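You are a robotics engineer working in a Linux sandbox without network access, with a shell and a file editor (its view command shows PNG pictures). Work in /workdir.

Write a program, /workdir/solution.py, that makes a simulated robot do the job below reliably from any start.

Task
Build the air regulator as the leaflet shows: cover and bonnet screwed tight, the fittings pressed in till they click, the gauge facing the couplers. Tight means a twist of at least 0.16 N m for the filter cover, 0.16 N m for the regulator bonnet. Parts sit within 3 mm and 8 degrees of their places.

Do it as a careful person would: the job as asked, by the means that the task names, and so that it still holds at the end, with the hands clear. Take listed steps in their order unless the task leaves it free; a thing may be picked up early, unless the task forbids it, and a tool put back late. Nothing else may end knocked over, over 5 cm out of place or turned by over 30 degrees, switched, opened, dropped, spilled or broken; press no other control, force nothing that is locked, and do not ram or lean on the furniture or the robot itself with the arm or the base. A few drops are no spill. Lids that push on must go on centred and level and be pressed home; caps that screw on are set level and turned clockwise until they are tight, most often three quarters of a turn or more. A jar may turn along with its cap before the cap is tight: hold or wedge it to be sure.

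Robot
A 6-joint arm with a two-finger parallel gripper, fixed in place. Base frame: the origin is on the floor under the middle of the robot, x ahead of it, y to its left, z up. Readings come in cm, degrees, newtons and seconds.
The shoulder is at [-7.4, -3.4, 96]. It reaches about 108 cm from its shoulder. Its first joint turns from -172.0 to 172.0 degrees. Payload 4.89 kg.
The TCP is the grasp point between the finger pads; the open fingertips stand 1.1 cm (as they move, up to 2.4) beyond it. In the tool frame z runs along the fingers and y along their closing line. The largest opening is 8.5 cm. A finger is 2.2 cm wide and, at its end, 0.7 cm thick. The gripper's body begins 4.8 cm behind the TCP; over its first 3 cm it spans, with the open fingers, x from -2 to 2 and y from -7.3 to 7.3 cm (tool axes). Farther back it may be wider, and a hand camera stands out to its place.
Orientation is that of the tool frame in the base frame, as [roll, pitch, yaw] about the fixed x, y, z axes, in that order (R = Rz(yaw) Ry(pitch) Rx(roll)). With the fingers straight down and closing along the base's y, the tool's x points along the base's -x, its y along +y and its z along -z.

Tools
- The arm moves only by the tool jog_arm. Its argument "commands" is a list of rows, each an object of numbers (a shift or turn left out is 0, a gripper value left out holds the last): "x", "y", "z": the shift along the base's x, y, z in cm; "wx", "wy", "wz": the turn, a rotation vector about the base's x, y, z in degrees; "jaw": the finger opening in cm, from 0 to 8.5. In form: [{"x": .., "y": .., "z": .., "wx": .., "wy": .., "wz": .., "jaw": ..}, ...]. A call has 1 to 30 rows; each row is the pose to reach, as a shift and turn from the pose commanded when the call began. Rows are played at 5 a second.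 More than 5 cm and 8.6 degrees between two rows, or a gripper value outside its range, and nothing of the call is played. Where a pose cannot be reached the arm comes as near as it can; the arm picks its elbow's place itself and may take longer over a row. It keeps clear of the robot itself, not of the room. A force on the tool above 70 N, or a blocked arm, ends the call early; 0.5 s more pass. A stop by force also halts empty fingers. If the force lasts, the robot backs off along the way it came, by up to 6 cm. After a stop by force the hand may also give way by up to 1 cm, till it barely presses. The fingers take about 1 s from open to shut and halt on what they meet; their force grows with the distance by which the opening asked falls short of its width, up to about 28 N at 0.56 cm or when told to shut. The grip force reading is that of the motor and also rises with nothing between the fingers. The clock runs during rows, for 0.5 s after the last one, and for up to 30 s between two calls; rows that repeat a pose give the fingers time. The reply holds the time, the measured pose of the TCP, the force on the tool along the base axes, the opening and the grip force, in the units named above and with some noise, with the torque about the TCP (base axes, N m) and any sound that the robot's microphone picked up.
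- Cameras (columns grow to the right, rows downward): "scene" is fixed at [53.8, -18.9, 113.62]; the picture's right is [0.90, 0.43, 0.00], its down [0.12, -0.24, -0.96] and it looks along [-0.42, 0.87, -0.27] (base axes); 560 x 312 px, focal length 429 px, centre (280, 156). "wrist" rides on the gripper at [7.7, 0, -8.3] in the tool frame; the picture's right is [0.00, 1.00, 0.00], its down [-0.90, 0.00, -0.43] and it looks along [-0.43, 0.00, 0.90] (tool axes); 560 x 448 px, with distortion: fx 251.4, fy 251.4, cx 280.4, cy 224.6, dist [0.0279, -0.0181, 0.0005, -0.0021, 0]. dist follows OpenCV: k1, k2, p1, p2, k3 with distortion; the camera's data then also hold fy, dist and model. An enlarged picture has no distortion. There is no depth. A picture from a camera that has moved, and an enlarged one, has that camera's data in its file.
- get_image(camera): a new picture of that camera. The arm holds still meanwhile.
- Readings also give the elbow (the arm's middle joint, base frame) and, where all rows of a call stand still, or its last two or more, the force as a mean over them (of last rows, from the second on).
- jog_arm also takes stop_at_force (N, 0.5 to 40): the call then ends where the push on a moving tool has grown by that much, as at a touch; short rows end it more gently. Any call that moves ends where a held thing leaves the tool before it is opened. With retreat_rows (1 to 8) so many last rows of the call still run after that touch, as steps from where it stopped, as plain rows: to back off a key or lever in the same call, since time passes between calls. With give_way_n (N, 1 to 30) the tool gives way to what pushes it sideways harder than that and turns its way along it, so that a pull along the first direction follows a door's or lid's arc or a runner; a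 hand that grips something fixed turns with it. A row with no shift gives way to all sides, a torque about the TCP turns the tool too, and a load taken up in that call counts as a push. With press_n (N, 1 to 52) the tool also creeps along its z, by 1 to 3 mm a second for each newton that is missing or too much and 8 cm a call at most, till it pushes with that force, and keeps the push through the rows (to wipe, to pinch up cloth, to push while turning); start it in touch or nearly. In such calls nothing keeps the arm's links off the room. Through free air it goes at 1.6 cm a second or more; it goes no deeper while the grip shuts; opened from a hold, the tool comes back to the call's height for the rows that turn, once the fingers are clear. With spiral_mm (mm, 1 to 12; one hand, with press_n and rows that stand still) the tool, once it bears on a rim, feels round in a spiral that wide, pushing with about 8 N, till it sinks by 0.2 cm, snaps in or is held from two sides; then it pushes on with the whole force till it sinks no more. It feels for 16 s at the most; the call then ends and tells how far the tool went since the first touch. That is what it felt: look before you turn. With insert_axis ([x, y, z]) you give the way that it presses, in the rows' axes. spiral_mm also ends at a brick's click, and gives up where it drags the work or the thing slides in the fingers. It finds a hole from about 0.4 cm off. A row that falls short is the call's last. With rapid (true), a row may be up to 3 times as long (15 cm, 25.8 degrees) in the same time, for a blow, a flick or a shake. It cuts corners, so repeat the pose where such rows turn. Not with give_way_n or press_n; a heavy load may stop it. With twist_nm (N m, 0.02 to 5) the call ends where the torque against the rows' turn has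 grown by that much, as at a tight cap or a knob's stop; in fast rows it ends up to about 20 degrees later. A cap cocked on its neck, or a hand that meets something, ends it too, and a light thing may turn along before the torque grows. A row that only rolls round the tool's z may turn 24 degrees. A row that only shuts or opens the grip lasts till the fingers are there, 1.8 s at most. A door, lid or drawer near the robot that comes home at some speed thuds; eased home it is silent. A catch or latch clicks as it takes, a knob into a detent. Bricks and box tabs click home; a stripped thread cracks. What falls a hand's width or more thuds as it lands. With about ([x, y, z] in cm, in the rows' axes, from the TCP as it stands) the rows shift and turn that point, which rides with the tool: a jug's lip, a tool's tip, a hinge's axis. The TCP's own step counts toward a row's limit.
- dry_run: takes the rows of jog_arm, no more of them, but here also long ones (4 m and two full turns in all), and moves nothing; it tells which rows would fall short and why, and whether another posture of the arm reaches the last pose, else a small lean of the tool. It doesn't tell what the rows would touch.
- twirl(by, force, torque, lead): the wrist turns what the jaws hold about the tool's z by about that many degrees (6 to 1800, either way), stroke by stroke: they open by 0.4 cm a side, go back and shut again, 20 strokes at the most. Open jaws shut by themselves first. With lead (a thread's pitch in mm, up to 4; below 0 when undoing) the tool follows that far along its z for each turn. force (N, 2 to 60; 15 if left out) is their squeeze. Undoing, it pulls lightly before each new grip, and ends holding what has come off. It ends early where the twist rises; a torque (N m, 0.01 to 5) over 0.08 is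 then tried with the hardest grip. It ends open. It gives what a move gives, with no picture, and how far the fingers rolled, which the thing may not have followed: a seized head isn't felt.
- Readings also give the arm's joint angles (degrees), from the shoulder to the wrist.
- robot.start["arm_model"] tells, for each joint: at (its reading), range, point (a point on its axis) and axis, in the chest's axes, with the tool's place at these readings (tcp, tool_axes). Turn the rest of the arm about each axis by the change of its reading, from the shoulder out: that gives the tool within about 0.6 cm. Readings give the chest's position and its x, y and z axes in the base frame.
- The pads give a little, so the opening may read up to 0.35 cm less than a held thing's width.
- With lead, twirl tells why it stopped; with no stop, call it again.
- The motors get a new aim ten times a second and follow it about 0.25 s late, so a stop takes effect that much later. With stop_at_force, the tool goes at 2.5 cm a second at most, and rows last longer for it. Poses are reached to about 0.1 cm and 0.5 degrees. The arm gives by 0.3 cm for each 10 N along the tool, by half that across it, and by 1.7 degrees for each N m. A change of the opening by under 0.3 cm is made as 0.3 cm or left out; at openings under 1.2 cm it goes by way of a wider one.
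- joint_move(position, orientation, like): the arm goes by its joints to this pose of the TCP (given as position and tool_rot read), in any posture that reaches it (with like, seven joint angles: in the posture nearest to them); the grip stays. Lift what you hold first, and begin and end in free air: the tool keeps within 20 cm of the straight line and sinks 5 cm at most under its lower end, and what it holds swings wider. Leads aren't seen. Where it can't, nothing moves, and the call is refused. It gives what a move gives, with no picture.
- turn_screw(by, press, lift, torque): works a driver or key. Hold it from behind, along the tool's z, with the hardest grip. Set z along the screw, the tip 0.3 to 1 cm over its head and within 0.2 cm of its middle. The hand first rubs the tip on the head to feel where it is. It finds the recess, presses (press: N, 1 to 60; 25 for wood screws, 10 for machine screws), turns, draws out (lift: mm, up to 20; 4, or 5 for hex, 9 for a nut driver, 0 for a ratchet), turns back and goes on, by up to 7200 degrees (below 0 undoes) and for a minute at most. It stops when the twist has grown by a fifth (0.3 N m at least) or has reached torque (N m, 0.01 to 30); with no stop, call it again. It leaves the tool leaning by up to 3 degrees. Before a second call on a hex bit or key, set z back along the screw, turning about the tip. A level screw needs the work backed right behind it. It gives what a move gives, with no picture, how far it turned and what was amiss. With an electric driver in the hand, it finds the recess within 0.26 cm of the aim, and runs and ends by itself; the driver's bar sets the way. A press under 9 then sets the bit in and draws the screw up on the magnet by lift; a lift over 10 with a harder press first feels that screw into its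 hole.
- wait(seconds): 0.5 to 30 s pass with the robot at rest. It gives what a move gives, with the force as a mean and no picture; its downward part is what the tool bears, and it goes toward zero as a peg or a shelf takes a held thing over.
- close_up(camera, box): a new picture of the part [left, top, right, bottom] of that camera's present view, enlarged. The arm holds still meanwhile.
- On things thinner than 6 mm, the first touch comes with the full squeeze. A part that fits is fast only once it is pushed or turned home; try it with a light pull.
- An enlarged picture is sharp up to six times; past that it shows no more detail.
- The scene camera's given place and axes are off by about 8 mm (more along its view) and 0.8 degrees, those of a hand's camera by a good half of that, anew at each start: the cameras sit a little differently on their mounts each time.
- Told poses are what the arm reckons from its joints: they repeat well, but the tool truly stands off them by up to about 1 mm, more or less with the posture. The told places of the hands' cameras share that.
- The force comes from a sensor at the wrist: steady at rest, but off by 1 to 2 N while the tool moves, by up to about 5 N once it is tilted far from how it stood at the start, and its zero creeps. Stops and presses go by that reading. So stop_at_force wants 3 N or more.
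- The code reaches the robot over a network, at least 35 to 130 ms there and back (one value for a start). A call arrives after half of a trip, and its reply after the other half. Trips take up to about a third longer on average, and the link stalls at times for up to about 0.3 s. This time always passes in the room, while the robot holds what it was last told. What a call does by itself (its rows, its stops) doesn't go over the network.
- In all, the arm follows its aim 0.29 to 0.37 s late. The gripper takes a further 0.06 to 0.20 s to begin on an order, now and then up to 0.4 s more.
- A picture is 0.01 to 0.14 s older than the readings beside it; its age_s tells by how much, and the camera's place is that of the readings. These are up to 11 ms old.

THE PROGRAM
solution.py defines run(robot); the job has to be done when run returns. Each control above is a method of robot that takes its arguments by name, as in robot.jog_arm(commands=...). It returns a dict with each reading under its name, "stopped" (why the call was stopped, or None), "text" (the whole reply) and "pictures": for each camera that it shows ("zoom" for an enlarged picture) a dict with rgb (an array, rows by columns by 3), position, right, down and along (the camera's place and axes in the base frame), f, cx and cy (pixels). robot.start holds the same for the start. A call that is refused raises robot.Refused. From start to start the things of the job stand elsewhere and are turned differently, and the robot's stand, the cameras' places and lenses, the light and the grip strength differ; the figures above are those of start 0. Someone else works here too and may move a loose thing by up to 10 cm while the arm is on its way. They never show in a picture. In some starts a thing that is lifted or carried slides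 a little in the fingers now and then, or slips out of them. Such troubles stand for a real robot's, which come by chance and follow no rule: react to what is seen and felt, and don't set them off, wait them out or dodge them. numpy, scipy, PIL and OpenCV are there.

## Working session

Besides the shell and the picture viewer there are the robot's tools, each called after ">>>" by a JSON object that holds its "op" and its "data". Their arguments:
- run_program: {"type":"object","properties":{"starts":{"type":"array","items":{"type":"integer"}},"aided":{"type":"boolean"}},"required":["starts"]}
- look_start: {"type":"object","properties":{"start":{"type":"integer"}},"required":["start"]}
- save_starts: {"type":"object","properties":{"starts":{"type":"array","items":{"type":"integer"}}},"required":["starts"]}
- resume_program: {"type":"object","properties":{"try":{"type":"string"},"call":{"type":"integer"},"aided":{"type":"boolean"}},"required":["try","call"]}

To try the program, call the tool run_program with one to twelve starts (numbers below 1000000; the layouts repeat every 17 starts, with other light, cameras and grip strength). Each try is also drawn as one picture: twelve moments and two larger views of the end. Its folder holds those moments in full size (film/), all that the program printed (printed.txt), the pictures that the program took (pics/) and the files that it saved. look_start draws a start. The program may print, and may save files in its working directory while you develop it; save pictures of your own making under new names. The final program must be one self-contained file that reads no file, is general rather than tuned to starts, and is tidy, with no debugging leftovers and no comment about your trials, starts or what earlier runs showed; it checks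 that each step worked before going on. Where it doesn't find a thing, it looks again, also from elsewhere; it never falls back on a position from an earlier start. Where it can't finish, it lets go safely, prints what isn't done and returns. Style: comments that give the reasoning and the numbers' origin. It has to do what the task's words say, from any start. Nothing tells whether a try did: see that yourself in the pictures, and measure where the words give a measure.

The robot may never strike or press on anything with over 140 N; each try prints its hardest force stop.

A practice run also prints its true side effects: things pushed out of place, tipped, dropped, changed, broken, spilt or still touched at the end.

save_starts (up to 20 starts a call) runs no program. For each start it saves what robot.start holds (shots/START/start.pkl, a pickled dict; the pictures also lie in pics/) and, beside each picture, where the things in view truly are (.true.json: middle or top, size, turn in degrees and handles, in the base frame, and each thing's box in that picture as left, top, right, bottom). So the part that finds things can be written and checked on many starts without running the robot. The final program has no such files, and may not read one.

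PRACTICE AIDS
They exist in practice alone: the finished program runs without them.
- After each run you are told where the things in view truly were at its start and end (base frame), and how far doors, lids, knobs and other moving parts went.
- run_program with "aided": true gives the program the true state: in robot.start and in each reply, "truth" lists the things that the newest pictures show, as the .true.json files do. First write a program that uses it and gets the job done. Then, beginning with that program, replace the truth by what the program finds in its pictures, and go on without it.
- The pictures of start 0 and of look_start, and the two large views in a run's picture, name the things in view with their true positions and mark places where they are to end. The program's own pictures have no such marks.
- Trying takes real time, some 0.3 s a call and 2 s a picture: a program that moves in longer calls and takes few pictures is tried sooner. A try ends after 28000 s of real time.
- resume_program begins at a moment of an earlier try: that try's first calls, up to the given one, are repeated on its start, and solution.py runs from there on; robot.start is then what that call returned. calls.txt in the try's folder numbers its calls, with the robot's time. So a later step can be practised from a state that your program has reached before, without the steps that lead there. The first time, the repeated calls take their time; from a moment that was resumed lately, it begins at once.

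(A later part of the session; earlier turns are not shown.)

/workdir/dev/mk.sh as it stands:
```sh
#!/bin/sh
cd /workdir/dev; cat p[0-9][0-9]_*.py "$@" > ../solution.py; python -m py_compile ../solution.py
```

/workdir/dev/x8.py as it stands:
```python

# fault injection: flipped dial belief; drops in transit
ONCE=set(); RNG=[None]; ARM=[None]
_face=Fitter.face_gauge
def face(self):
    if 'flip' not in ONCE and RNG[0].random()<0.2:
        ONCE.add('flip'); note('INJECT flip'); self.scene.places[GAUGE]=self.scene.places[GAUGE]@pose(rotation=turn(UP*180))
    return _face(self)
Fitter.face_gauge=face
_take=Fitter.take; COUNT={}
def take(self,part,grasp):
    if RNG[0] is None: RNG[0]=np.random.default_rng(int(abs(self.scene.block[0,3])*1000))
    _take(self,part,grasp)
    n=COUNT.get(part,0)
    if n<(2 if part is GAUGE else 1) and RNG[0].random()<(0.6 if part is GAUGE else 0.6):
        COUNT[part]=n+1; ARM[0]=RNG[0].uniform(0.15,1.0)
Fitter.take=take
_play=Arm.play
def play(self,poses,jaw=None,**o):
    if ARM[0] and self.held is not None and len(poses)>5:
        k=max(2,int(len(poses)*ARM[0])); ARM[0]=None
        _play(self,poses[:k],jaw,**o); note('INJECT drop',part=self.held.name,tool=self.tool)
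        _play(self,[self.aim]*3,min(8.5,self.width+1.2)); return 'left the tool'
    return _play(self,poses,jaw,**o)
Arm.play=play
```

```bash
cd /workdir/dev; cat p50_hand.py p60_grasps.py
```

```text
# ----------------------------------------------------------------------------
# Moving the hand and its camera over the table
# ----------------------------------------------------------------------------

def outline(gap, part=None, grip=None):
    """The balls of the hand, and of a part in it."""
    own = hand_balls(round(gap, 1))
    if part is None:
        return own
    points = carry(grip, part.points[::11])
    return np.vstack([own, np.column_stack([points, np.full(len(points), 0.1)])])


class Hand(Arm):
    """The arm, with ways that keep clear of the scene, and the wrist camera."""

    CRUISE = 6.8  # over the table: higher than any loose part, should one have been moved
    AIM = 11.0  # the angle between the tool's z and the camera's line to what it looks at

    def __init__(self, robot):
        super().__init__(robot)
        self.lens = robot.start["pictures"]["wrist"]
        self.mount = inverse(self.tool) @ camera_pose(self.lens)
        self.correction = np.eye(4)
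        self.scene = None
        self.held = None  # the part in the fingers ...
        self.grip = None  # ... its pose in the tool frame ...
        self.width = 0.0  # ... and its width between the pads
        self.last_seen = None  # where the part in question last was
        self.wood = None  # the table's colour
        self.stops = []  # the tool poses at which a step has failed
        self.arrival = self.aim  # where the last travel ended

    def reaches(self, tools, spare=3):
        """Which tool poses lie within reach with so many degrees to spare, and not where a step
        has failed twice."""
        tools, stops = np.asarray(tools), np.reshape(self.stops, (-1, 4, 4))
        distances = np.linalg.norm(tools[:, None, :3, 3] - stops[:, :3, 3], axis=-1)
        cosines = (np.einsum("aij,bij->ab", tools[:, :3, :3], stops[:, :3, :3]) - 1) / 2
        near = (distances < 4) & (cosines > math.cos(math.radians(20)))
        return (self.kinematics.solve(tools)[1] > spare) & (near.sum(1) < 2)

    def room(self, tools, shape, solids, enough=0.7, spare=3):
        """The least gap round the balls `shape` and the wrist, for each tool pose; -inf where the
        pose is out of reach."""
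        tools = np.asarray(tools)
        gaps, reached = np.full(len(tools), -np.inf), self.reaches(tools, spare)
        if reached.any():
            tools = tools[reached]
            housings = self.kinematics.housings(self.kinematics.solve(tools)[0])
            count = housings.shape[1]
            points = shape[:, :3] @ tools[:, :3, :3].transpose(0, 2, 1) + tools[:, None, :3, 3]
            points, radii = np.hstack([points, housings]), np.r_[shape[:, 3], [Kinematics.HOUSING] * count]
            # The table's height is known best, so the hand may come nearer to it.
            gaps[reached] = 3 * ((points[..., 2] - radii).min(1) - self.scene.table)
            low = np.r_[shape[:, 2] > -7, [False] * count]
            for chosen in (low, ~low):  # the fingers apart from the rest: each then has few things near it
                gaps[reached] = np.minimum(gaps[reached], clearance(points[:, chosen], radii[chosen], solids, enough))
        return gaps

    def sweep(self, a, b):
        """Close poses from `a` to `b`. The TCP goes straight while the tool turns as the
        joints would turn it, which never winds the wrist into its stop."""
        (qa, qb), spare = self.kinematics.solve([a, b])
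        if spare[1] < 0:
            return None
        count = 1 + int(max(np.abs(qb - qa).sum() / 3, gap_between(a, b)[0]))
        shares = np.arange(1, count)[:, None] / count
        return [pose(*pair) for pair in zip(a[:3, 3] + (b - a)[:3, 3] * shares,
                                            self.kinematics.rotations(qa + (qb - qa) * shares))] + [b]

    def smooth(self, poses):
        """Whether the joints can follow the poses. They may lead out of a posture that is past the bounds."""
        q, spare = self.kinematics.solve(poses)
        return spare.min() > min(0, spare[0] - 1) and np.abs(np.diff(q, axis=0)).max() < 20

    def cruising(self, tool, shape):
        """How far the tool has to rise to clear the loose parts."""
        return self.scene.table + self.CRUISE - (carry(tool, shape[:, :3])[:, 2] - shape[:, 3]).min()

    def route(self, start, goal, shape, without=None):
        """The rows to `goal`: up, across as low as the scene lets, and down. None if there is no way."""
        if self.scene is None:
            across = self.sweep(start, goal)
            return thinned(start, across) if across and self.smooth([start] + across) else None
        solids = self.scene.solids(without)
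        inward = unit((self.kinematics.base - (start + goal)[:3, 3] / 2) * (1, 1, 0))
        starts, goals = ([shifted(t, UP * max(0, self.cruising(t, shape) + extra))
                          for extra in (0, 2, 4, 7, 11, 16, 22)] for t in (start, goal))
        # The way keeps 1 cm off everything, but it may lead out of a spot that has less.
        least = min(1.0, self.room(starts, shape, solids, 1.3, 0).max() - 0.2)
        for a, b in zip(starts, goals):
            straight = self.sweep(a, b)
            # A bend towards the robot goes round the leaflet, and one away from it round its own base.
            for bend in (0, 10, -10, 20) if straight else ():
                across = [shifted(t, inward * bend * math.sin(math.pi * (k + 1) / len(straight)))
                          for k, t in enumerate(straight)]
                poses = line(start, a, 1) + across + line(b, goal, 1)
                needs = np.minimum(max(least, -3) + 0.1 * np.arange(len(across) + 1), 1.0)
                if ((bend == 0 or len(across) > 3 * abs(bend)) and self.smooth([start] + poses)
                        and np.all(self.room([a] + across, shape, solids, 1.3, 0) > needs)):
                    return thinned(start, poses, (a, b))
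        return None

    def way_to(self, goal, jaw=None):
        shape = outline(max(self.gap, self.jaw if jaw is None else jaw), self.held, self.grip)
        rows = self.route(self.aim, goal, shape, self.held)
        # Small steps since the last travel may have led to the arm's bounds; then they are taken back first.
        if (rows is None and not self.reaches([self.aim])[0] and gap_between(self.aim, self.arrival)[1] < 10
                and math.dist(self.aim[:2, 3], self.arrival[:2, 3]) < 1.5):
            rows = self.route(self.arrival, goal, shape, self.held)
            return rows and line(self.aim, self.arrival) + rows
        return rows

    def go(self, poses, jaw=None, **options):
        """Play the poses. Returns whether a force on the tool stopped them; raises where the part
        has dropped or the arm itself was held up."""
        way = [self.aim] + poses
        stopped = self.play(poses, jaw, **options)
        if self.held is not None and (self.gap < self.width - 0.6 or "left the tool" in stopped):
            part, self.held = self.held, None
            self.last_seen = carry(self.tool @ self.grip, part.middle)
            raise Trouble(f"the {part.name} slipped out of the fingers")
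        if "blocked" in stopped or "out of reach" in stopped:
            self.stops += [self.tool] * 2
            # The way that it came is known to be free.
            reached = np.argmin([np.dot(gap_between(self.tool, t), (1, 0.3)) for t in way])
            back = way[:max(1, reached)][::-1]
            self.play(line(self.aim, back[0]) + back[1:])
            raise Trouble("the arm was held up")
        return stopped

    def twirl(self, **arguments):
        """Returns why the robot stopped turning."""
        self.read(self.call("twirl", **arguments))
        self.aim, self.jaw = self.tool, self.gap
        note("twirl", rolled=self.reply.get("fingers rolled"), stopped=self.reply["stopped"], force=self.force, gap=self.gap)
        return self.reply["stopped"] or ""

    def travel(self, goal, jaw=None):
        rows = self.way_to(goal, jaw)
        if rows is None:
            raise Trouble("no free way")
        # The fingers change their opening only once the hand has risen.
        low = 0 if jaw is None or self.scene is None else sum(1 for _ in itertools.takewhile(
            lambda t: math.dist(t[:2, 3], self.aim[:2, 3]) < 0.01 and t[2, 3] > self.aim[2, 3], rows[:-1]))
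        if self.go(rows[:low]) or self.go(rows[low:] + [goal], jaw):
            self.stops += [self.tool] * 2
            raise Trouble("the hand met something on its way")
        self.arrival = goal

    def view(self, point, distance, yaw, lean):
        """The tool pose from which the camera sees `point` in the middle of the field above the fingers."""
        rotation = frame(-UP, heading(yaw))
        rotation = turn(-rotation[:, 1] * lean) @ rotation
        ray = rotation @ turn((0, -self.AIM, 0)) @ UP
        return pose(point - distance * ray - rotation @ self.mount[:3, 3], rotation)

    def face(self, point, distance, yaws, leans=(0, 12, 24, 36, 46)):
        """Bring the camera over a point, as upright as the arm's reach and the scene allow."""
        others = [yaws[0] + k for k in (75, -75, 110, -110, 145, -145, 180)]
        for lean, yaw in [*itertools.product(leans, yaws), *itertools.product(leans, others)]:
            goal = self.view(point, distance, yaw, lean)
            jaw = 8.5 if self.held is None else None
            if self.reaches([goal])[0] and self.way_to(goal, jaw):
                return self.travel(goal, jaw)
        raise Trouble("no view of that place")

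    def shoot(self, points=None):
        """An enlarged picture that just holds the points, or else of the field above the fingers."""
        size = np.array(self.lens["rgb"].shape[1::-1])
        if points is None:
            # The open fingertips come into view 35 degrees from the tool's z.
            points = carry(self.tool @ pose(self.mount[:3, 3]),
                           [turn((0, -angle, 0)) @ UP * 30 for angle in (2 * self.AIM - 34, 34)])
        local = carry(inverse(self.tool @ self.mount @ self.correction), points)
        pixels = self.lens["f"] * local[:, :2] / np.maximum(local[:, 2:], 1) + (self.lens["cx"], self.lens["cy"])
        low, high = np.clip(pixels.min(0), 0, size), np.clip(pixels.max(0), 0, size)
        span = size * max(1 / 6, ((high - low) / size).max())
        corner = np.clip((low + high - span) / 2, 0, size - span)
        reply = self.call("close_up", camera="wrist", box=[int(v) for v in (*corner, *(corner + span))])
        picture = Picture(reply["pictures"]["zoom"], self.correction)
        picture.sort_colours(self.wood)
        # The arm is at rest and free now, so the next rows count from where it truly is.
        self.aim = self.tool = picture.told @ inverse(self.mount)
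        return picture


def around(centre, radius):
    return centre + radius * np.vstack([np.eye(3), -np.eye(3)])


def thinned(start, poses, corners=()):
    """As few of the poses as the limit on a row (5 cm, 8.6 degrees) allows."""
    rows = [start]
    for here, then in zip(poses, poses[1:]):
        distance, angle = gap_between(rows[-1], then)
        corner = any(np.allclose(here, t) for t in corners) and gap_between(rows[-1], here)[0] > 0.5
        if distance > 4.5 or angle > 8 or corner:
            rows.append(here)
    return rows[1:] + poses[-1:]

# ----------------------------------------------------------------------------
# Choosing grasps. A part that lies has to be turned upright in the hand, so
# the fingers lean by about 45 degrees both at the table and at the port.
# ----------------------------------------------------------------------------

PLAYS = (0.55, 0.3)  # how far each finger stands off a part before it closes: as a rule, and in a tight spot
LETTING_GO = 0.7  # how much the fingers open to let go
LEAST_ROOM = 0.12
THREAD = 0.5  # how far a cap sinks while it is screwed on


def release_height(part):
    """Where the fingers let a part go. A cap then rests on its thread; the others drop the rest of the way."""
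    return part.seat + {"cap": THREAD, "insert": 0.2, "fitting": 0.45}[part.kind]


class Grasp:
    """A way to take a part. `bite` is the length of the line along which the pads touch it."""

    def __init__(self, tool, place, hold, lean, bite):
        self.tool, self.place, self.grip = tool, place, inverse(tool) @ place
        self.width, self.spare, self.lean, self.bite = hold.width, hold.spare, lean, bite
        self.opening = min(hold.width + 2 * PLAYS[0], 8.5)
        # A long bite keeps the part from turning between the pads.
        self.score = 0.5 * min(bite, 2.2) - 6e-5 * lean ** 2 - 0.5 * hold.spare


def under_pads(points, width, margin=0.0):
    """Which points, in the tool frame, lie between the two pads."""
    back = fingertip(width) - points[:, 2]
    return (np.abs(points[:, 0]) < PAD_HALF + margin) & (back > -margin) & (back < PAD_LENGTH + margin)


def grasps(part, place, floor):
    """Grasps of a resting part with a level closing line, at many leans from the plumb line."""
    for hold in part.holds:
        contact = carry(place, hold.line)
        axis, leans = unit(contact[-1] - contact[0]), range(-60, 61, 15 if hold.spare else 5)
        if hold.across is not None:
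            sides = [sign * place[:3, :3] @ hold.across for sign in (1, -1)]
        elif is_upright(place):
            sides = [unit(np.cross(axis, heading(yaw))) for yaw in range(0, 360, 15)]
            leans = () if hold.spare else (-45, -30, -15, 0, 15, 30)
        else:
            sides = [sign * unit(np.cross(UP, axis)) for sign in (1, -1)]
        tip = fingertip(hold.width)
        for y, lean in itertools.product((y for y in sides if abs(y[2]) < 0.3), leans):
            z = turn(y * lean) @ unit(y * y[2] - UP)
            rotation = np.column_stack([np.cross(y, z), y, z])
            # An upright round part may be given any turn; with this one it can be laid down.
            lower = np.cross(y, place[:3, 2])
            spun = place if hold.across is not None or not is_upright(place) else pose(
                place[:3, 3], frame(place[:3, 2], lower if lower @ z > 0 else -lower))
            for along in np.arange(-0.15, hold.length + 0.7, 0.3):
                tool = pose(contact[0] + along * axis - z * (tip - PAD_HALF), rotation)
                corners = carry(tool, [(x, 0, tip) for x in (-PAD_HALF, PAD_HALF)])
                tool = shifted(tool, UP * max(0, floor + 0.2 - corners[:, 2].min()))
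                if place[2, 2] < -0.9:  # on its head it has to be laid down, so the tips stay short of that side
                    beyond = carry(inverse(spun), corners)[:, 0].max() + 0.25 - part.radius
                    tool = shifted(tool, -spun[:3, 0] * max(0, beyond))
                bite = under_pads(carry(inverse(tool), contact), hold.width).mean() * hold.length
                if bite < (0.8 if hold.spare else 1.1):
                    continue
                # No thicker piece of the part may come between the pads.
                skin = carry(inverse(tool) @ place, part.points)
                if np.abs(skin[under_pads(skin, hold.width, 0.15), 1]).max(initial=0) < hold.width / 2 + 0.05:
                    yield Grasp(tool, spun, hold, lean, bite)


def merit(room):
    """The worth of some room round the fingers: the first millimetres count most."""
    return np.where(room > LEAST_ROOM, 1.5 * np.sqrt(np.clip(room, 0, 0.6)), -np.inf)


class Planner:
    """Finds a grasp that suits both the place where a part is and the one where it is to go."""

    GOOD = 2.1  # a grasp with a lower score is worth laying the part down anew

    def __init__(self, hand, part):
        self.hand, self.part, self.scene = hand, part, hand.scene
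        self.refresh()

    def refresh(self):
        self.solids = self.scene.solids(self.part)
        self.seats = spins(self.scene.port(self.part.port, release_height(self.part)), 10)
        self.known = {}

    def room(self, tools, gap, solids=None):
        """The room at each pose, where the hand can also go straight up from it."""
        tools, shape = np.array(tools), outline(gap)
        rooms = self.hand.room(tools, shape, self.solids if solids is None else solids)
        for height in (2.0, 5.0, 9.0):
            free = rooms > LEAST_ROOM
            if free.any():
                raised = pose(UP * height) @ tools[free]
                rooms[free] = np.minimum(rooms[free], 2 * self.hand.room(raised, shape, self.solids))
        return rooms

    def picks(self, place):
        """The grasps for which there is room at `place`, best first."""
        lowest = carry(place, self.part.points)[:, 2].min()
        found = list(grasps(self.part, place, self.scene.table if lowest < self.scene.table + 1 else lowest))
        solids = self.solids + solids_of(self.part, place)
        for width in {grasp.width for grasp in found}:
            group = [grasp for grasp in found if grasp.width == width]
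            openings = np.minimum(width + 2 * np.array(PLAYS), 8.5)
            merits = np.array([merit(self.room([grasp.tool for grasp in group], opening, solids))
                               for opening in openings])
            for grasp, column in zip(group, merits.T):
                grasp.opening, grasp.score = openings[column.argmax()], grasp.score + column.max()
        return sorted((grasp for grasp in found if grasp.score > -np.inf), key=lambda grasp: -grasp.score)

    def at_port(self, grip, width):
        """The merit of each turn of the seated part, held with this grip."""
        return merit(self.room(self.seats @ inverse(grip), width + LETTING_GO))

    def port_merit(self, grasp):
        """The merit of the grasp at the port. A hand that leans little stays well over the table."""
        key = (grasp.width, *np.round(grasp.grip[:3, 2:], 2).ravel())
        lean = angle_between(-grasp.grip[:3, 2], UP)
        if grasp.spare or lean > 90:
            return -np.inf
            self.known[key] = self.at_port(grasp.grip, grasp.width).max() - 6e-5 * lean ** 2

    def seat_for(self, grip, width, start):
        """The seated pose that leaves most room and takes the least turning from the tool pose `start`."""
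        tools = self.seats @ inverse(grip)
        q, _ = self.hand.kinematics.solve(np.concatenate([[start], tools]))
        merits = self.at_port(grip, width) - 0.0007 * np.abs(q[1:] - q[0]).sum(1)
        for k in np.argsort(-merits)[:8]:
            if merits[k] > -np.inf and self.hand.route(start, shifted(tools[k], UP * 6),
                                                       outline(width, self.part, grip), self.part):
                return self.seats[k]
        return None

    def usable(self, grasp):
        return self.hand.way_to(shifted(grasp.tool, UP * self.hand.cruising(grasp.tool, outline(grasp.opening))),
                                grasp.opening) is not None

    def direct(self, picks):
        """The score of the best grasp with which the part goes straight to its port, and that grasp."""
        best = (-np.inf, None)
        for grasp in picks:
            if grasp.score + merit(1.0) - 6e-5 * angle_between(-grasp.grip[:3, 2], UP) ** 2 < best[0] + 0.02:
                continue
            score = grasp.score + self.port_merit(grasp)
            if (score > best[0] + 0.02 and self.usable(grasp)
                    and self.seat_for(grasp.grip, grasp.width, grasp.tool) is not None):
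                best = (score, grasp)
        return best

    def spots(self, away):
        """Free spots on the table round the block, the nearest to the part first."""
        grid = carry(self.scene.block, [(x, y, 1 - BLOCK_HEIGHT) for x in range(-30, 31, 3) for y in range(-18, 19, 3)])
        free = clearance(grid[:, None], 0, self.solids, 9)
        if away is not None:
            free = np.minimum(free, np.linalg.norm(grid - away, axis=1) - 6)
        here = carry(self.scene.places[self.part], self.part.middle)
        costs = np.linalg.norm(grid - here, axis=1) - 8 * free + 100 * (free < 5)
        chosen = []
        for spot in grid[np.argsort(costs)][:np.sum(free >= 5)]:
            if all(math.dist(spot, other) > 8 for other in chosen):
                chosen.append(spot - UP)
        return chosen[:12]

    def detour(self, picks, away=None):
        """A grasp, and a resting pose to lay the part down in, from which it can go to its port.

        Returns them after the score that the second grasp will have."""
        kinds = {(g.width, *np.round(g.grip[:3, 2] * 4)): g for g in picks[::-1]}
        firsts = sorted(kinds.values(), key=lambda grasp: -grasp.score)
        layings = np.array([pose(spot, turn(UP * yaw)) for spot in self.spots(away) for yaw in range(0, 360, 20)])
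        options = []
        for rest in self.part.rests if len(layings) else ():
            seconds = sorted(((g.score + self.port_merit(g), g) for g in grasps(self.part, rest, 0.0)),
                             key=lambda pair: -pair[0])
            seconds = list({g.lean: (score, g) for score, g in seconds[::-1] if score > -np.inf}.values())[-6:]
            goals = layings @ rest
            if not seconds:
                continue
            # A part turns a little as it is let go, so the second grasp has to do for 8 degrees either way.
            astray = [layings @ pose(rotation=turn(UP * yaw)) @ rest for yaw in (-8, 8)]
            then = np.max([score + merit(np.min([self.room(lain @ inverse(g.grip), g.opening) for lain in astray], 0))
                           for score, g in seconds], 0)
            good = np.nonzero(then > max(then.max() - 0.25, -99))[0]
            good = good[np.argsort(-then[good], kind="stable")][:80]
            # A hand that leans by more than 60 degrees would lie on the table.
            for grasp in [g for g in firsts if len(good) and (rest @ inverse(g.grip))[2, 2] < -0.5][:16]:
                tools = goals[good] @ inverse(grasp.grip)
                q, _ = self.hand.kinematics.solve(np.concatenate([[grasp.tool], tools]))
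                total = (grasp.score + then[good] + merit(self.room(tools, grasp.width + LETTING_GO))
                         - 0.001 * np.abs(q[1:] - q[0]).sum(1) - 0.3 * (rest is not self.part.rests[0]))
                options.append((total.max(), then[good][total.argmax()], grasp, goals[good][total.argmax()]))
        for total, score, grasp, goal in sorted(options, key=lambda option: -option[0])[:12]:
            if total > -np.inf and self.usable(grasp) and self.hand.route(
                    grasp.tool, goal @ inverse(grasp.grip), outline(grasp.width, self.part, grasp.grip), self.part):
                return score, grasp, goal
        return -np.inf, None, None

    def shove(self, place):
        """The start of the shut fingers, and their move, that brings the part farthest into the open."""
        points, tip = carry(place, self.part.points[::3]), UP * fingertip(0)
        top = points[points[:, 2] > points[:, 2].max() - 0.25].mean(0)
        foot = np.r_[points.mean(0)[:2], points[:, 2].min()]
        best, shares = (-np.inf, None, None), np.linspace(0, 1, 7)
        for yaw, distance in itertools.product(range(0, 360, 15), (3, 6)):
            way = heading(azimuth(place[:3, 2]) + yaw)
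            gaps = clearance(points + shares[:, None, None] * way * distance, 0, self.solids, 2.5)
            if gaps.min() < min(gaps[0], 0) - 0.1:
                continue
            # A push from behind is surer than a drag from on top, and across its axis a part rolls away.
            gain = gaps[-1] - 0.05 * distance - 0.7 * abs(math.sin(math.radians(yaw)))
            rear = foot - way * (((foot - points) @ way).max() + PAD_HALF + 0.2) + 0.5 * UP
            starts = [(gain, tool) for tool in spins(pose(top - 0.3 * UP + tip, frame(-UP, way)), 45)]
            starts += [(gain + 1.5, tool) for tool in spins(pose(rear + tip, frame(-UP, way)), 180)]
            for score, tool in (start for start in starts if start[0] + merit(1.0) > best[0]):
                score += merit(self.room([shifted(tool, k * distance * way) for k in shares], 0.0).min())
                best = max(best, (score, tool, way * distance), key=lambda option: option[0])
        return best[1:]
```

```bash
cd /workdir/dev; ./mk.sh x3.py x8.py
```

```text
(no output)
```

>>> {"op": "run_program", "data": {"starts": [14,15,16], "aided": true}}

```text
start 14: the program ran to its end; ended at 1308 s after 573 calls; force stops 0; side effects: none; picture: runs/043_start14/film.png
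truly, at the start (base frame, cm): filter element middle [41.1, 80.0, 76.0], turned 118.0 degrees; valve plunger middle [60.8, 51.7, 76.5], turned -20.0 degrees; coil spring middle [63.7, 45.3, 75.5], turned 29.0 degrees; hose nipple middle [10.5, 77.7, 74.9], turned -119.0 degrees; red coupler middle [41.6, 71.5, 75.1], turned 42.0 degrees; yellow coupler middle [26.3, 47.9, 75.1], turned 50.0 degrees; blue coupler middle [45.6, 32.3, 75.1], turned -50.0 degrees; safety valve middle [46.6, 69.4, 74.9], turned 167.0 degrees; pressure gauge middle [36.4, 46.9, 75.1], turned -37.0 degrees; filter cover middle [28.0, 83.0, 76.1], turned -94.0 degrees; regulator bonnet middle [56.4, 58.0, 75.9], turned -26.0 degrees; wooden stand middle [50.6, 47.0, 75.1], turned -45.0 degrees; regulator block middle [36.1, 64.3, 75.9], turned -45.0 degrees
truly, at the end (base frame, cm): hose nipple middle [28.2, 68.6, 77.9], turned 139.0 degrees; red coupler middle [30.9, 65.4, 78.0], turned 26.0 degrees; yellow coupler middle [33.5, 62.3, 78.0], turned 64.0 degrees; blue coupler middle [36.2, 59.2, 78.0], turned -45.0 degrees; safety valve middle [38.9, 56.1, 78.3], turned -6.0 degrees; pressure gauge middle [42.2, 60.3, 78.9], turned -49.0 degrees; filter cover middle [33.0, 70.9, 79.5], turned 3.0 degrees; regulator bonnet middle [37.6, 65.6, 80.0], turned 123.0 degrees; wooden stand middle [50.6, 47.0, 75.1], turned -45.0 degrees; regulator block middle [35.9, 64.4, 75.9], turned -49.0 degrees; leaflet middle [61.9, 83.1, 87.3], turned -37.0 degrees; wooden stand middle [18.7, 78.8, 75.1], turned -45.0 degrees
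32 Trouble: the filter element is no longer where it was
52 Trouble: the filter element slipped out of the fingers
70 Trouble: the filter cover slipped out of the fingers
158 Trouble: the coil spring slipped out of the fingers
197 Trouble: there is no room to set the regulator bonnet in
214 Trouble: the regulator bonnet slipped out of the fingers
277 Trouble: the pressure gauge slipped out of the fingers
354 Trouble: the safety valve slipped out of the fingers
438 Trouble: the blue coupler slipped out of the fingers
480 Trouble: the yellow coupler slipped out of the fingers
522 Trouble: the red coupler slipped out of the fingers
539 Trouble: the red coupler slipped out of the fingers
573 The regulator is built.
cpu 259 calls 573

start 15: the program ran to its end; ended at 1393 s after 594 calls; force stops 0; side effects: none; picture: runs/043_start15/film.png
truly, at the start (base frame, cm): filter element middle [48.0, 83.1, 76.0], turned -54.0 degrees; valve plunger middle [61.7, 53.2, 76.5], turned 146.0 degrees; coil spring middle [72.3, 56.4, 75.5], turned -2.0 degrees; hose nipple middle [8.6, 79.7, 74.9], turned -93.0 degrees; red coupler middle [35.5, 87.5, 75.1], turned 16.0 degrees; yellow coupler middle [37.0, 51.2, 75.1], turned 55.0 degrees; blue coupler middle [60.7, 62.0, 75.1], turned -15.0 degrees; safety valve middle [40.8, 79.5, 74.9], turned 81.0 degrees; pressure gauge middle [54.5, 68.7, 75.1], turned -135.0 degrees; filter cover middle [3.8, 82.3, 76.1], turned -104.0 degrees; regulator bonnet middle [71.9, 45.9, 75.9], turned 137.0 degrees; wooden stand middle [54.1, 50.6, 75.1], turned -45.0 degrees
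truly, at the end (base frame, cm): hose nipple middle [32.0, 72.7, 77.9], turned -60.0 degrees; red coupler middle [34.5, 69.4, 78.0], turned -79.0 degrees; yellow coupler middle [37.0, 66.2, 78.0], turned -172.0 degrees; blue coupler middle [39.5, 62.9, 78.0], turned -157.0 degrees; safety valve middle [42.0, 59.7, 78.3], turned -54.0 degrees; pressure gauge middle [45.5, 63.6, 78.9], turned -52.0 degrees; filter cover middle [37.0, 74.7, 79.5], turned -44.0 degrees; regulator bonnet middle [41.3, 69.2, 80.0], turned -68.0 degrees; wooden stand middle [54.1, 50.6, 75.1], turned -45.0 degrees; regulator block middle [39.5, 68.0, 75.9], turned -52.0 degrees; leaflet middle [71.1, 84.5, 87.3], turned -51.0 degrees; wooden stand middle [16.3, 80.8, 75.1], turned -26.0 degrees
60 Trouble: the filter cover slipped out of the fingers
108 Trouble: the valve plunger slipped out of the fingers
159 Trouble: the coil spring slipped out of the fingers
200 Trouble: the regulator bonnet slipped out of the fingers
263 Trouble: the pressure gauge slipped out of the fingers
283 Trouble: the pressure gauge slipped out of the fingers
333 Trouble: the gauge does not face the couplers
367 Trouble: the safety valve slipped out of the fingers
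470 Trouble: the blue coupler slipped out of the fingers
544 Trouble: the red coupler slipped out of the fingers
594 The regulator is built.
cpu 307 calls 594

start 16: the program ran to its end; ended at 1240 s after 559 calls; force stops 0; side effects: none; picture: runs/043_start16/film.png
truly, at the start (base frame, cm): filter element middle [45.7, 69.0, 76.0], turned 144.0 degrees; valve plunger middle [20.1, 50.4, 76.5], turned 146.0 degrees; coil spring middle [32.1, 75.1, 75.5], turned -93.0 degrees; hose nipple middle [17.3, 96.7, 74.9], turned -91.0 degrees; red coupler middle [7.2, 71.7, 75.1], turned 17.0 degrees; yellow coupler middle [27.7, 83.7, 75.1], turned -17.0 degrees; blue coupler middle [61.9, 60.7, 75.1], turned -57.0 degrees; safety valve middle [45.2, 58.3, 74.9], turned 167.0 degrees; pressure gauge middle [47.4, 36.3, 75.1], turned -39.0 degrees; filter cover middle [16.8, 61.4, 76.1], turned -74.0 degrees; regulator bonnet middle [51.9, 63.3, 75.9], turned -127.0 degrees; cylinder liner middle [72.1, 26.2, 76.5], turned -45.0 degrees; valve plate middle [81.3, 20.5, 74.5], turned -48.0 degrees
truly, at the end (base frame, cm): hose nipple middle [17.6, 71.5, 77.9], turned 179.0 degrees; red coupler middle [20.4, 68.6, 78.0], turned 101.0 degrees; yellow coupler middle [23.3, 65.7, 78.0], turned -65.0 degrees; blue coupler middle [26.2, 62.8, 78.0], turned -75.0 degrees; safety valve middle [29.1, 59.9, 78.3], turned -60.0 degrees; pressure gauge middle [32.1, 64.3, 78.9], turned -45.0 degrees; filter cover middle [22.2, 74.2, 79.5], turned -9.0 degrees; regulator bonnet middle [27.2, 69.2, 80.0], turned -108.0 degrees; regulator block middle [25.5, 67.9, 75.9], turned -45.0 degrees; wooden stand middle [40.0, 50.6, 75.1], turned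 -45.0 degrees; leaflet middle [49.4, 92.1, 87.3], turned -43.0 degrees; wooden stand middle [8.1, 82.4, 75.1], turned -45.0 degrees
38 Trouble: the filter element slipped out of the fingers
191 Trouble: the pressure gauge slipped out of the fingers
222 Trouble: the pressure gauge slipped out of the fingers
304 Trouble: the hose nipple slipped out of the fingers
334 Trouble: the hose nipple slipped out of the fingers
377 Trouble: the blue coupler slipped out of the fingers
407 Trouble: the blue coupler slipped out of the fingers
451 Trouble: the yellow coupler slipped out of the fingers
509 Trouble: the red coupler slipped out of the fingers
524 Trouble: the red coupler slipped out of the fingers
559 The regulator is built.
cpu 183 calls 559
```

```bash
cd /workdir/dev; python final.py; cp ../solution.py v4final.py; wc -l ../solution.py; awk 'length>120{print FILENAME": "FNR": "length}' ../solution.py; grep -n -i -E "note\(|start [0-9]|trial|earlier|truth|open\(|pickle|debug" ../solution.py; grep -n "print(" ../solution.py
```

```text
unused local edges spacing
unused local edges eye
never read: ['run']
undefined: set()
2297 lines
2297 ../solution.py
2174:        print(f"The {part.name} is on its seat, but no click was heard.")
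2268:            print("Trouble:", trouble)
2287:                print("Fitted:", part.name)
2296:        print("Stopped:", trouble)
2297:    print("Not done: " + ", ".join(part.name for part in undone) if undone else "The regulator is built.")
```

```bash
cd /workdir/dev; cat p10_arm.py p30_vision.py
```

```text
# ----------------------------------------------------------------------------
# Poses. A pose is a 4 x 4 matrix; lengths are in cm and angles in degrees.
# ----------------------------------------------------------------------------

UP = np.array([0.0, 0.0, 1.0])


class Trouble(Exception):
    """A step did not work out; the caller looks again and tries anew."""


def unit(v):
    v = np.asarray(v, float)
    return v / np.maximum(np.linalg.norm(v, axis=-1, keepdims=True), 1e-12)


def dot(a, b):
    return np.sum(a * b, -1)


def heading(degrees):
    a = math.radians(degrees)
    return np.array([math.cos(a), math.sin(a), 0.0])


def azimuth(v):
    return math.degrees(math.atan2(v[1], v[0]))


def angle_between(a, b):
    return math.degrees(math.acos(np.clip(unit(a) @ unit(b), -1.0, 1.0)))


def turn(vector):
    """The rotation matrix of a rotation vector."""
    return cv2.Rodrigues(np.radians(np.asarray(vector, float)))[0]


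def turn_vector(rotation):
    return Rotation.from_matrix(rotation).as_rotvec(degrees=True)


def pose(position=(0, 0, 0), rotation=np.eye(3)):
    result = np.eye(4)
    result[:3, :3] = rotation
    result[:3, 3] = position
    return result


def frame(z, x):
    """The rotation whose z is `z` and whose x comes as near to `x` as it can."""
    z = unit(z)
    y = unit(np.cross(z, x))
    return np.column_stack([np.cross(y, z), y, z])


def inverse(t):
    return pose(-t[:3, :3].T @ t[:3, 3], t[:3, :3].T)


def carry(t, points):
    return np.asarray(points, float) @ t[:3, :3].T + t[:3, 3]


def shifted(t, by):
    return pose(t[:3, 3] + by, t[:3, :3])


def turned(t, vector, about):
    rotation = turn(vector)
    return pose(rotation @ (t[:3, 3] - about) + about, rotation @ t[:3, :3])


def spins(t, step):
    """The pose turned about its own z, all the way round."""
    return np.array([t @ pose(rotation=turn(UP * angle)) for angle in range(0, 360, step)])


def gap_between(a, b):
    """The distance and the angle between two poses."""
    cosine = (np.trace(a[:3, :3].T @ b[:3, :3]) - 1) / 2
    return (float(np.linalg.norm(a[:3, 3] - b[:3, 3])),
            math.degrees(math.acos(np.clip(cosine, -1.0, 1.0))))


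def line(a, b, step=4.5, swing=8.0):
    """The poses after `a` on the straight way to `b`."""
    distance, angle = gap_between(a, b)
    count = max(1, math.ceil(max(distance / step, angle / swing)))
    shift, vector = b[:3, 3] - a[:3, 3], turn_vector(b[:3, :3] @ a[:3, :3].T)
    return [pose(a[:3, 3] + shift * k, turn(vector * k) @ a[:3, :3])
            for k in np.arange(1, count + 1) / count]


# ----------------------------------------------------------------------------
# The arm
# ----------------------------------------------------------------------------

class Kinematics:
    """The six joints in closed form, elbow up, with the lengths that the robot tells."""

    HOUSING = 6.6  # the radius of the balls round the forearm and the wrist

    def __init__(self, start):
        model = start["arm_model"]
        used = [0, 1, 3, 4, 5, 6]  # the third entry is a joint that this arm lacks
        chest = np.array(start["chest position"], float)
        points = np.array(model["point"], float)[used] + chest
        axes = np.array(model["axis"], float)[used]
        self.limits = np.array(model["range"], float)[used]
        self.base = points[0]
        across = axes[1]
        self.upper = np.linalg.norm(np.cross(points[2] - points[1], across))
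        self.fore = np.linalg.norm(np.cross(points[3] - points[2], across))
        self.offset = (points[4] - points[0]) @ across
        self.knuckle = (points[4] - points[5]) @ axes[4]
        self.hand = (np.array(model["tcp"]) + chest - points[4]) @ axes[5]

    def solve(self, tools):
        """The joint angles for each tool pose, and how many degrees they have to spare."""
        tools = np.asarray(tools)
        x, y, z, position = tools[:, :3].transpose(2, 0, 1)
        wrist = position - self.hand * z - self.base
        span = np.maximum(np.hypot(wrist[:, 0], wrist[:, 1]), self.offset)
        q1 = np.arctan2(wrist[:, 1], wrist[:, 0]) - np.arcsin(self.offset / span)
        out = np.column_stack([np.cos(q1), np.sin(q1), 0 * q1])
        pitch = np.arctan2(dot(z, out), -z[:, 2])
        knuckle = np.cos(pitch)[:, None] * out + np.sin(pitch)[:, None] * UP
        first = wrist - self.knuckle * knuckle
        r, h = dot(first, out), first[:, 2]
        cosine = (r * r + h * h - self.upper ** 2 - self.fore ** 2) / (2 * self.upper * self.fore)
        q3 = np.arccos(np.clip(cosine, -1, 1))
        q2 = np.arctan2(r, h) - np.arctan2(self.fore * np.sin(q3), self.upper + self.fore * np.cos(q3))
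        q5 = np.arccos(np.clip(dot(z, np.cross(UP, out)), -1, 1))
        q6 = np.arctan2(dot(y, knuckle), -dot(x, knuckle))
        q = np.degrees(np.column_stack([q1, q2, q3, pitch + q2 + q3, q5, q6]))
        spares = [np.minimum(q - self.limits[:, 0], self.limits[:, 1] - q).min(1)]
        # Near a straight elbow or wrist, small steps of the tool take large ones of the joints.
        spares += [(q[:, 2] - 12) / 2, (q[:, 4] - 12) / 2]
        # The robot keeps its gripper off its forearm, its wrist off its pedestal and its elbow
        # off its back; these are the bounds that dry_run gives for that.
        spares += [146 - q[:, 4], 1.5 * (r - 15.5 - 0.7 * np.maximum(-6 - h, 0)),
                   q[:, 1] + 12 + 0.6 * np.maximum(50 - q[:, 0], 0)]
        return q, np.min(spares, 0)

    def links(self, q):
        """For rows of joint angles: the elbow, the forearm's end, and the axes of the three wrist joints."""
        q1, q2, q3, q4, q5, _ = np.radians(q).T[..., None]
        out = np.hstack([np.cos(q1), np.sin(q1), 0 * q1])
        across = np.cross(UP, out)
        elbow = self.base + self.upper * (np.sin(q2) * out + np.cos(q2) * UP)
        end = elbow + self.fore * (np.sin(q2 + q3) * out + np.cos(q2 + q3) * UP)
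        knuckle = np.cos(q4 - q2 - q3) * out + np.sin(q4 - q2 - q3) * UP
        return elbow, end, across, knuckle, np.sin(q5) * np.cross(across, knuckle) + np.cos(q5) * across

    def rotations(self, q):
        """The tool's rotation for rows of joint angles."""
        *_, knuckle, z = self.links(q)
        q6 = np.radians(q[:, 5:])
        x = -np.cos(q6) * knuckle - np.sin(q6) * np.cross(z, knuckle)
        return np.stack([x, np.cross(z, x), z], -1)

    def housings(self, q):
        """The centres of balls that cover the forearm's end and the wrist's housings."""
        elbow, end, across, knuckle, _ = self.links(q)
        corner = end + self.offset * across
        return np.stack([end + k * across for k in (-2, 1, 4.5, 8.5)] + [corner + k * knuckle for k in (-2, 2)]
                        + [end + k * (elbow - end) for k in (0.15, 0.3, 0.45)], 1)


class Arm:
    """Plays lists of tool poses and keeps the newest readings."""

    ROWS = 30
    GIVE = 0.045  # cm for each newton: 0.03 in the arm, and half as much again in the fingers

    def __init__(self, robot):
        self.robot = robot
        self.kinematics = Kinematics(robot.start)
        self.clicks = 0  # how many have been heard
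        self.read(robot.start)
        self.aim = self.tool
        self.jaw = self.gap

    def call(self, control, **arguments):
        try:
            return getattr(self.robot, control)(**arguments)
        except self.robot.Refused as refusal:
            raise Trouble(f"{control} was refused: {refusal}") from refusal

    def read(self, reply):
        self.reply = reply
        self.clicks += any(word in str(reply.get("heard")) for word in ("snap", "click"))
        rotation = Rotation.from_euler("xyz", reply["tool_rot"], degrees=True).as_matrix()
        self.tool = pose(reply["position"], rotation)
        self.force = np.array(reply["wrist_force"], float)
        self.gap = reply["finger_gap"]
        return reply

    def play(self, poses, jaw=None, **options):
        """Go through the poses. Returns why the robot stopped early, if it did."""
        if jaw is not None:
            self.jaw = float(np.clip(jaw, 0.0, 8.5))
        for first in range(0, len(poses), self.ROWS):
            chunk, rows = poses[first:first + self.ROWS], []
            for t in chunk:
                values = [*(t[:3, 3] - self.aim[:3, 3]), *turn_vector(t[:3, :3] @ self.aim[:3, :3].T)]
                row = dict(zip(("x", "y", "z", "wx", "wy", "wz"), (round(float(v), 4) for v in values)))
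                rows.append(row if jaw is None else dict(row, jaw=self.jaw))
            reply = self.read(self.call("jog_arm", commands=rows, **options))
            stopped = reply["stopped"] or ("out of reach" if "out of reach" in reply["text"] else "")
            if stopped or gap_between(self.tool, chunk[-1])[0] > 1.5 + self.GIVE * np.linalg.norm(self.force):
                self.aim = self.tool
                return stopped or "fell short"
            self.aim = chunk[-1]
        return ""


# ----------------------------------------------------------------------------
# Seeing
# ----------------------------------------------------------------------------

# Each material's tones less those of the table's wood (brightness, red over green, green over
# blue, as logarithms), and their spreads, measured on pictures of the parts.
COLOURS = {
    "wood": ((-0.05, 0.0, 0.0), (0.45, 0.04, 0.04)),
    "brass": ((-0.3, 0.13, 0.62), (0.5, 0.11, 0.19)),
    "black": ((-1.15, -0.13, -0.22), (0.45, 0.05, 0.06)),
    "steel": ((-0.1, -0.14, -0.2), (0.45, 0.05, 0.06)),
    "white": ((0.4, -0.14, -0.17), (0.35, 0.06, 0.07)),
    "green": ((-0.5, -0.68, 0.25), (0.5, 0.2, 0.15)),
    "sky": ((-0.3, -0.68, -0.62), (0.45, 0.11, 0.08)),
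    "red": ((-0.4, 1.0, -0.1), (0.45, 0.22, 0.15)),
    "yellow": ((0.1, -0.03, 0.92), (0.3, 0.1, 0.22)),
    "blue": ((-0.25, -0.55, -0.87), (0.4, 0.12, 0.12)),
    "stand": ((-0.05, 0.16, 0.25), (0.3, 0.05, 0.055)),
}


def camera_pose(shot):
    axes = np.column_stack([shot["right"], shot["down"], shot["along"]])
    return pose(shot["position"], Rotation.from_matrix(axes).as_matrix())


class Picture:
    """An enlarged (and so undistorted) picture with its camera's corrected place."""

    def __init__(self, shot, correction=np.eye(4)):
        self.told = camera_pose(shot)
        self.f, self.centre = shot["f"], np.array([shot["cx"], shot["cy"]]) - 0.5
        self.size = np.array(shot["rgb"].shape[1::-1])
        self.correct(correction)
        # Brightness and two colour ratios, as logarithms: light and exposure only shift these.
        red, green, blue = cv2.split(np.log(cv2.GaussianBlur(shot["rgb"].astype(np.float32), (0, 0), 0.8) + 10))
        self.tones = np.dstack([(red + green + blue) / 3, red - green, green - blue])

    def correct(self, correction):
        self.camera = self.told @ correction
        self.eye = self.camera[:3, 3]

    def sort_colours(self, wood=None):
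        """Rate each pixel's likeness to each material, from 0 to 1. Where the wood's two colour
        ratios are not given, they are the picture's commonest."""
        tones = self.tones.reshape(-1, 3)[::7]
        if wood is None:
            counts, *bins = np.histogram2d(tones[:, 1], tones[:, 2], 80, [(-0.2, 0.6)] * 2)
            peak = np.unravel_index(cv2.GaussianBlur(counts, (0, 0), 1.5).argmax(), counts.shape)
            wood = np.array([bins[0][peak[0]], bins[1][peak[1]]])
        woody = np.linalg.norm(tones[:, 1:] - wood, axis=1) < 0.06
        reference = np.median(tones[woody], 0) if woody.mean() > 0.05 else np.r_[np.median(tones[:, 0]), wood]
        relative = self.tones - reference.astype(np.float32)
        misfits = np.array([((relative - np.float32(mean)) ** 2) @ np.float32(spread) ** -2
                            for mean, spread in (COLOURS[name] for name in MATERIALS)])
        self.likeness = np.exp((misfits.min(0) - misfits) / 4)
        self.wood = reference[1:]

    def like(self, name):
        return self.likeness[MATERIALS.index(name)]

    def scale_at(self, point):
        """Pixels per cm."""
        return self.f / max((point - self.eye) @ self.camera[:3, 2], 1.0)

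    def project(self, points):
        local = (points - self.eye) @ self.camera[:3, :3]
        return self.centre + self.f * local[..., :2] / np.maximum(local[..., 2:], 0.5)

    def at_height(self, pixels, z):
        flat = (np.asarray(pixels, float) - self.centre) / self.f
        rays = np.concatenate([flat, np.ones_like(flat[..., :1])], -1) @ self.camera[:3, :3].T
        return self.eye + rays * (z - self.eye[2]) / np.minimum(rays[..., 2:], -0.05)

    def shows(self, pixels, margin=2):
        return np.all((pixels >= margin) & (pixels <= self.size - 1 - margin), -1)


class Edges:
    """A shape's visible edges in a picture, with the contrast found across each of them."""

    STEP = 0.5  # pixels between samples

    def __init__(self, picture, shape, place, reach, hidden=None):
        points, directions = shape.edges(carry(inverse(place), picture.eye), 0.2)
        world = carry(place, points)
        pixels = picture.project(world)
        along = picture.project(carry(place, points + 0.01 * directions)) - pixels
        keep = picture.shows(pixels)
        if hidden is not None:
            keep &= ~hidden(world, picture.eye)
        self.picture, self.pixels = picture, pixels[keep]
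        self.points, self.directions = points[keep], directions[keep]
        self.normals = unit(along[keep])[:, ::-1] * (1, -1)
        self.scale = picture.f / np.linalg.norm(carry(place, shape.middle) - picture.eye)  # pixels per cm
        self.half = math.ceil(max(reach * self.scale, 2.5) / self.STEP)
        self.contrast = self.measure(shape) if keep.any() else np.zeros((0, 2 * self.half + 1), np.float32)

    def measure(self, shape):
        offsets = np.arange(-self.half - 2, self.half + 3) * self.STEP
        spots = self.pixels[:, None] + self.normals[:, None] * offsets[:, None]
        # Average along the edge, so that grain and edges that cross it count for little.
        along = self.normals[:, None, ::-1] * (1, -1) * min(2.0, 0.07 * self.scale)
        layer = self.picture.tones if shape.layer is None else shape.layer(self.picture)
        values = np.mean([cv2.remap(layer, (spots + k * along).astype(np.float32), None,
                                    cv2.INTER_LINEAR, borderMode=cv2.BORDER_REPLICATE) for k in (-1, 0, 1)], 0)
        steps = (values[:, 4:] - values[:, :-4]).astype(np.float32)
        if shape.layer is None:
            return np.linalg.norm(steps * np.float32([1.0, 1.3, 1.3]), axis=-1)
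        return np.maximum(steps, 0)

    def ridges(self):
        """1 where a clear edge lies, less for a faint one, 0 between edges."""
        c = self.contrast
        peak = c >= cv2.dilate(c, np.ones((1, 5), np.uint8))
        return (peak * np.clip((c - 0.03) / 0.14, 0, 1)).astype(np.float32)

    def shift(self, place):
        """How far each edge point moves across its edge when the shape is put at `place`."""
        return np.sum((self.picture.project(carry(place, self.points)) - self.pixels) * self.normals, 1)

    def nearest(self):
        """The offset of the likeliest edge from each point, and its weight."""
        offsets = np.arange(-self.half, self.half + 1) * self.STEP
        odds = self.ridges() * np.exp(-(offsets / (self.half * self.STEP)) ** 2 * 1.5)
        best = odds[:, 1:-1].argmax(1) + 1
        rows = np.arange(len(best))
        left, top, right = (self.contrast[rows, best + k] for k in (-1, 0, 1))
        between = np.clip(0.5 * (right - left) / np.maximum(2 * top - left - right, 1e-6), -0.5, 0.5)
        return offsets[best] + between * self.STEP, self.ridges()[rows, best]


def move_about(place, centre, freedoms, amounts):
    """`place` after shifts and turns (rows of `freedoms`: shift, then rotation vector)."""
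    twist = amounts @ freedoms
    return shifted(turned(place, twist[3:], carry(place, centre)), twist[:3])


def fit(pictures, shape, place, freedoms, hidden=None):
    """Move a shape within `freedoms` till its edges lie on the pictures' edges.

    Each row of `freedoms` is the farthest shift or turn to try. Ever finer grids of moves are
    scored on the whole outline, which highlights and shadows cannot mimic; least squares on
    the nearest edges then finish. Returns the pose and the share of the outline that was found.
    """
    freedoms = np.array(freedoms, float)
    count = len(freedoms)
    ticks = {1: 21, 2: 15, 3: 11, 4: 9, 5: 7, 6: 5}[count]
    grid = np.stack(np.meshgrid(*[np.linspace(-1, 1, ticks)] * count), -1).reshape(-1, count)
    widest = max(np.linalg.norm(freedoms[:, :3], axis=1).max(),
                 np.radians(np.linalg.norm(freedoms[:, 3:], axis=1).max()) * 2.5)

    def slopes(edges):
        return np.column_stack([edges.shift(move_about(place, shape.middle, freedoms, 0.02 * k)) / 0.02
                                for k in np.eye(count)])

    share = 1.0
    while share * widest > 0.08:
        scores = -0.02 * np.sum(grid ** 2, 1)
        sets = [Edges(picture, shape, place, 1.6 * share * widest, hidden) for picture in pictures]
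        total = sum(len(edges.points) for edges in sets)
        if total < 12:
            return place, 0.0
        for edges in (e for e in sets if len(e.points)):
            blur = max(1.0, 1.2 * share * widest * edges.scale / (ticks - 1)) / Edges.STEP
            ridges = edges.ridges()
            soft = np.max([np.roll(ridges, k, 1) * math.exp(-0.5 * (k / blur) ** 2)
                           for k in range(-int(2 * blur), int(2 * blur) + 1)], 0)
            moves = (grid * share).astype(np.float32) @ slopes(edges).T.astype(np.float32) / Edges.STEP
            columns = np.clip(moves + edges.half + 0.5, 0, 2 * edges.half).astype(np.int32)
            scores = scores + soft[np.arange(len(soft)), columns].sum(1) / total
        place = move_about(place, shape.middle, freedoms, share * grid[scores.argmax()])
        share *= 0.42
    quality = 0.0
    for _ in range(3):
        sets = [e for e in (Edges(picture, shape, place, 0.07, hidden) for picture in pictures) if len(e.points)]
        if not sets:
            return place, 0.0
        matrix = np.vstack([slopes(edges) for edges in sets])
        offsets, weights = (np.concatenate(column) for column in zip(*(edges.nearest() for edges in sets)))
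        slack = np.concatenate([np.full(len(e.points), max(0.9, 0.035 * e.scale)) for e in sets])
        weights = weights / (1 + (offsets / slack) ** 4)
        quality = float(weights.mean())
        step = np.linalg.solve(matrix.T @ (matrix * weights[:, None]) + 4 * np.eye(count),
                               matrix.T @ (offsets * weights))
        place = move_about(place, shape.middle, freedoms, step)
    return place, quality


def trace(picture, part, place, hidden):
    """The part's clear edges exactly as this picture shows them.

    Fitted to a later picture from the same side, they tell how far the thing has moved, free of
    the small faults of the drawn shape.
    """
    drawn = Lines(*Part.edges(part, carry(inverse(place), picture.eye), 0.15))
    edges = Edges(picture, drawn, place, 0.12, hidden)
    if len(edges.points) < 30:
        return None
    offsets, weights = edges.nearest()
    local = carry(inverse(picture.camera) @ place, edges.points)
    local[:, :2] += edges.normals * (offsets * local[:, 2] / picture.f)[:, None]
    points, clear = carry(inverse(place) @ picture.camera, local), weights > 0.7
    return Lines(points[clear], edges.directions[clear]) if clear.sum() >= 30 else None


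def slide(direction, distance):
    return [*(np.asarray(direction, float) * distance), 0, 0, 0]


def swing(axis, angle, lever=(0, 0, 0)):
    """`lever` leads from the pivot to the shape's middle."""
    vector = np.asarray(axis, float) * angle
    return [*np.cross(np.radians(vector), lever), *vector]


def on_level(distance, angle):
    return [slide((1, 0, 0), distance), slide((0, 1, 0), distance), swing(UP, angle)]


def calibrate(views, block, pads):
    """The wrist camera's error on its mount, and the block's pose.

    `views` are pictures of the block's rings from several sides, and `pads` pictures of the
    fingers, each with the tool's pose and the opening. The error is what makes them disagree.
    """
    def unpack(x):
        return pose(x[:3], turn(x[3:6])), move_about(block, np.zeros(3), np.eye(6), np.r_[x[6:9], 0, 0, x[9]])

    def traced(picture, shape, place, freedoms):
        edges = Edges(picture, shape, fit([picture], shape, place, freedoms)[0], 0.06)
        if len(edges.points) < 50:
            return []
        offsets, weights = edges.nearest()
        edges.pixels = edges.pixels + edges.normals * offsets[:, None]
        return [(edges, weights / (1 + (offsets / 2) ** 4))] if weights.mean() > 0.6 else []

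    def errors(x):
        correction, place = unpack(x)
        rows = [x[:6] / 0.5]  # the mount is told to be off by about 0.5 cm and 0.5 degrees
        # The rings share the arm's error of 0.1 cm; the pads do not.
        for edges, weights, where, error in [(*r, place, 0.1) for r in rings] + [(*f, 0.02) for f in faces]:
            edges.picture.correct(correction)
            rows.append(edges.shift(where) / edges.scale / error * weights)
        return np.concatenate(rows)

    x, faces = np.zeros(10), []
    for reach in (1.5, 0.3):
        correction, place = unpack(x)
        for picture in views + [pad[0] for pad in pads]:
            picture.correct(correction)
        rings = [found for picture in views for found in
                 traced(picture, RING_MARKS, place, on_level(reach, 2.5 * reach) + [slide(UP, reach)])]
        if len(rings) < 3:
            raise Trouble("too few views of the block")
        if x.any():
            faces = [(*found, tool) for picture, tool, gap in pads for found in
                     traced(picture, pad_faces(gap), tool, [slide(axis, 0.4) for axis in tool[:3, :3].T])]
        x = least_squares(errors, x, loss="soft_l1").x
    if np.sqrt(np.mean(errors(x)[6:] ** 2)) > 0.8:
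        raise Trouble("the views of the block do not agree")
    return unpack(x)
```

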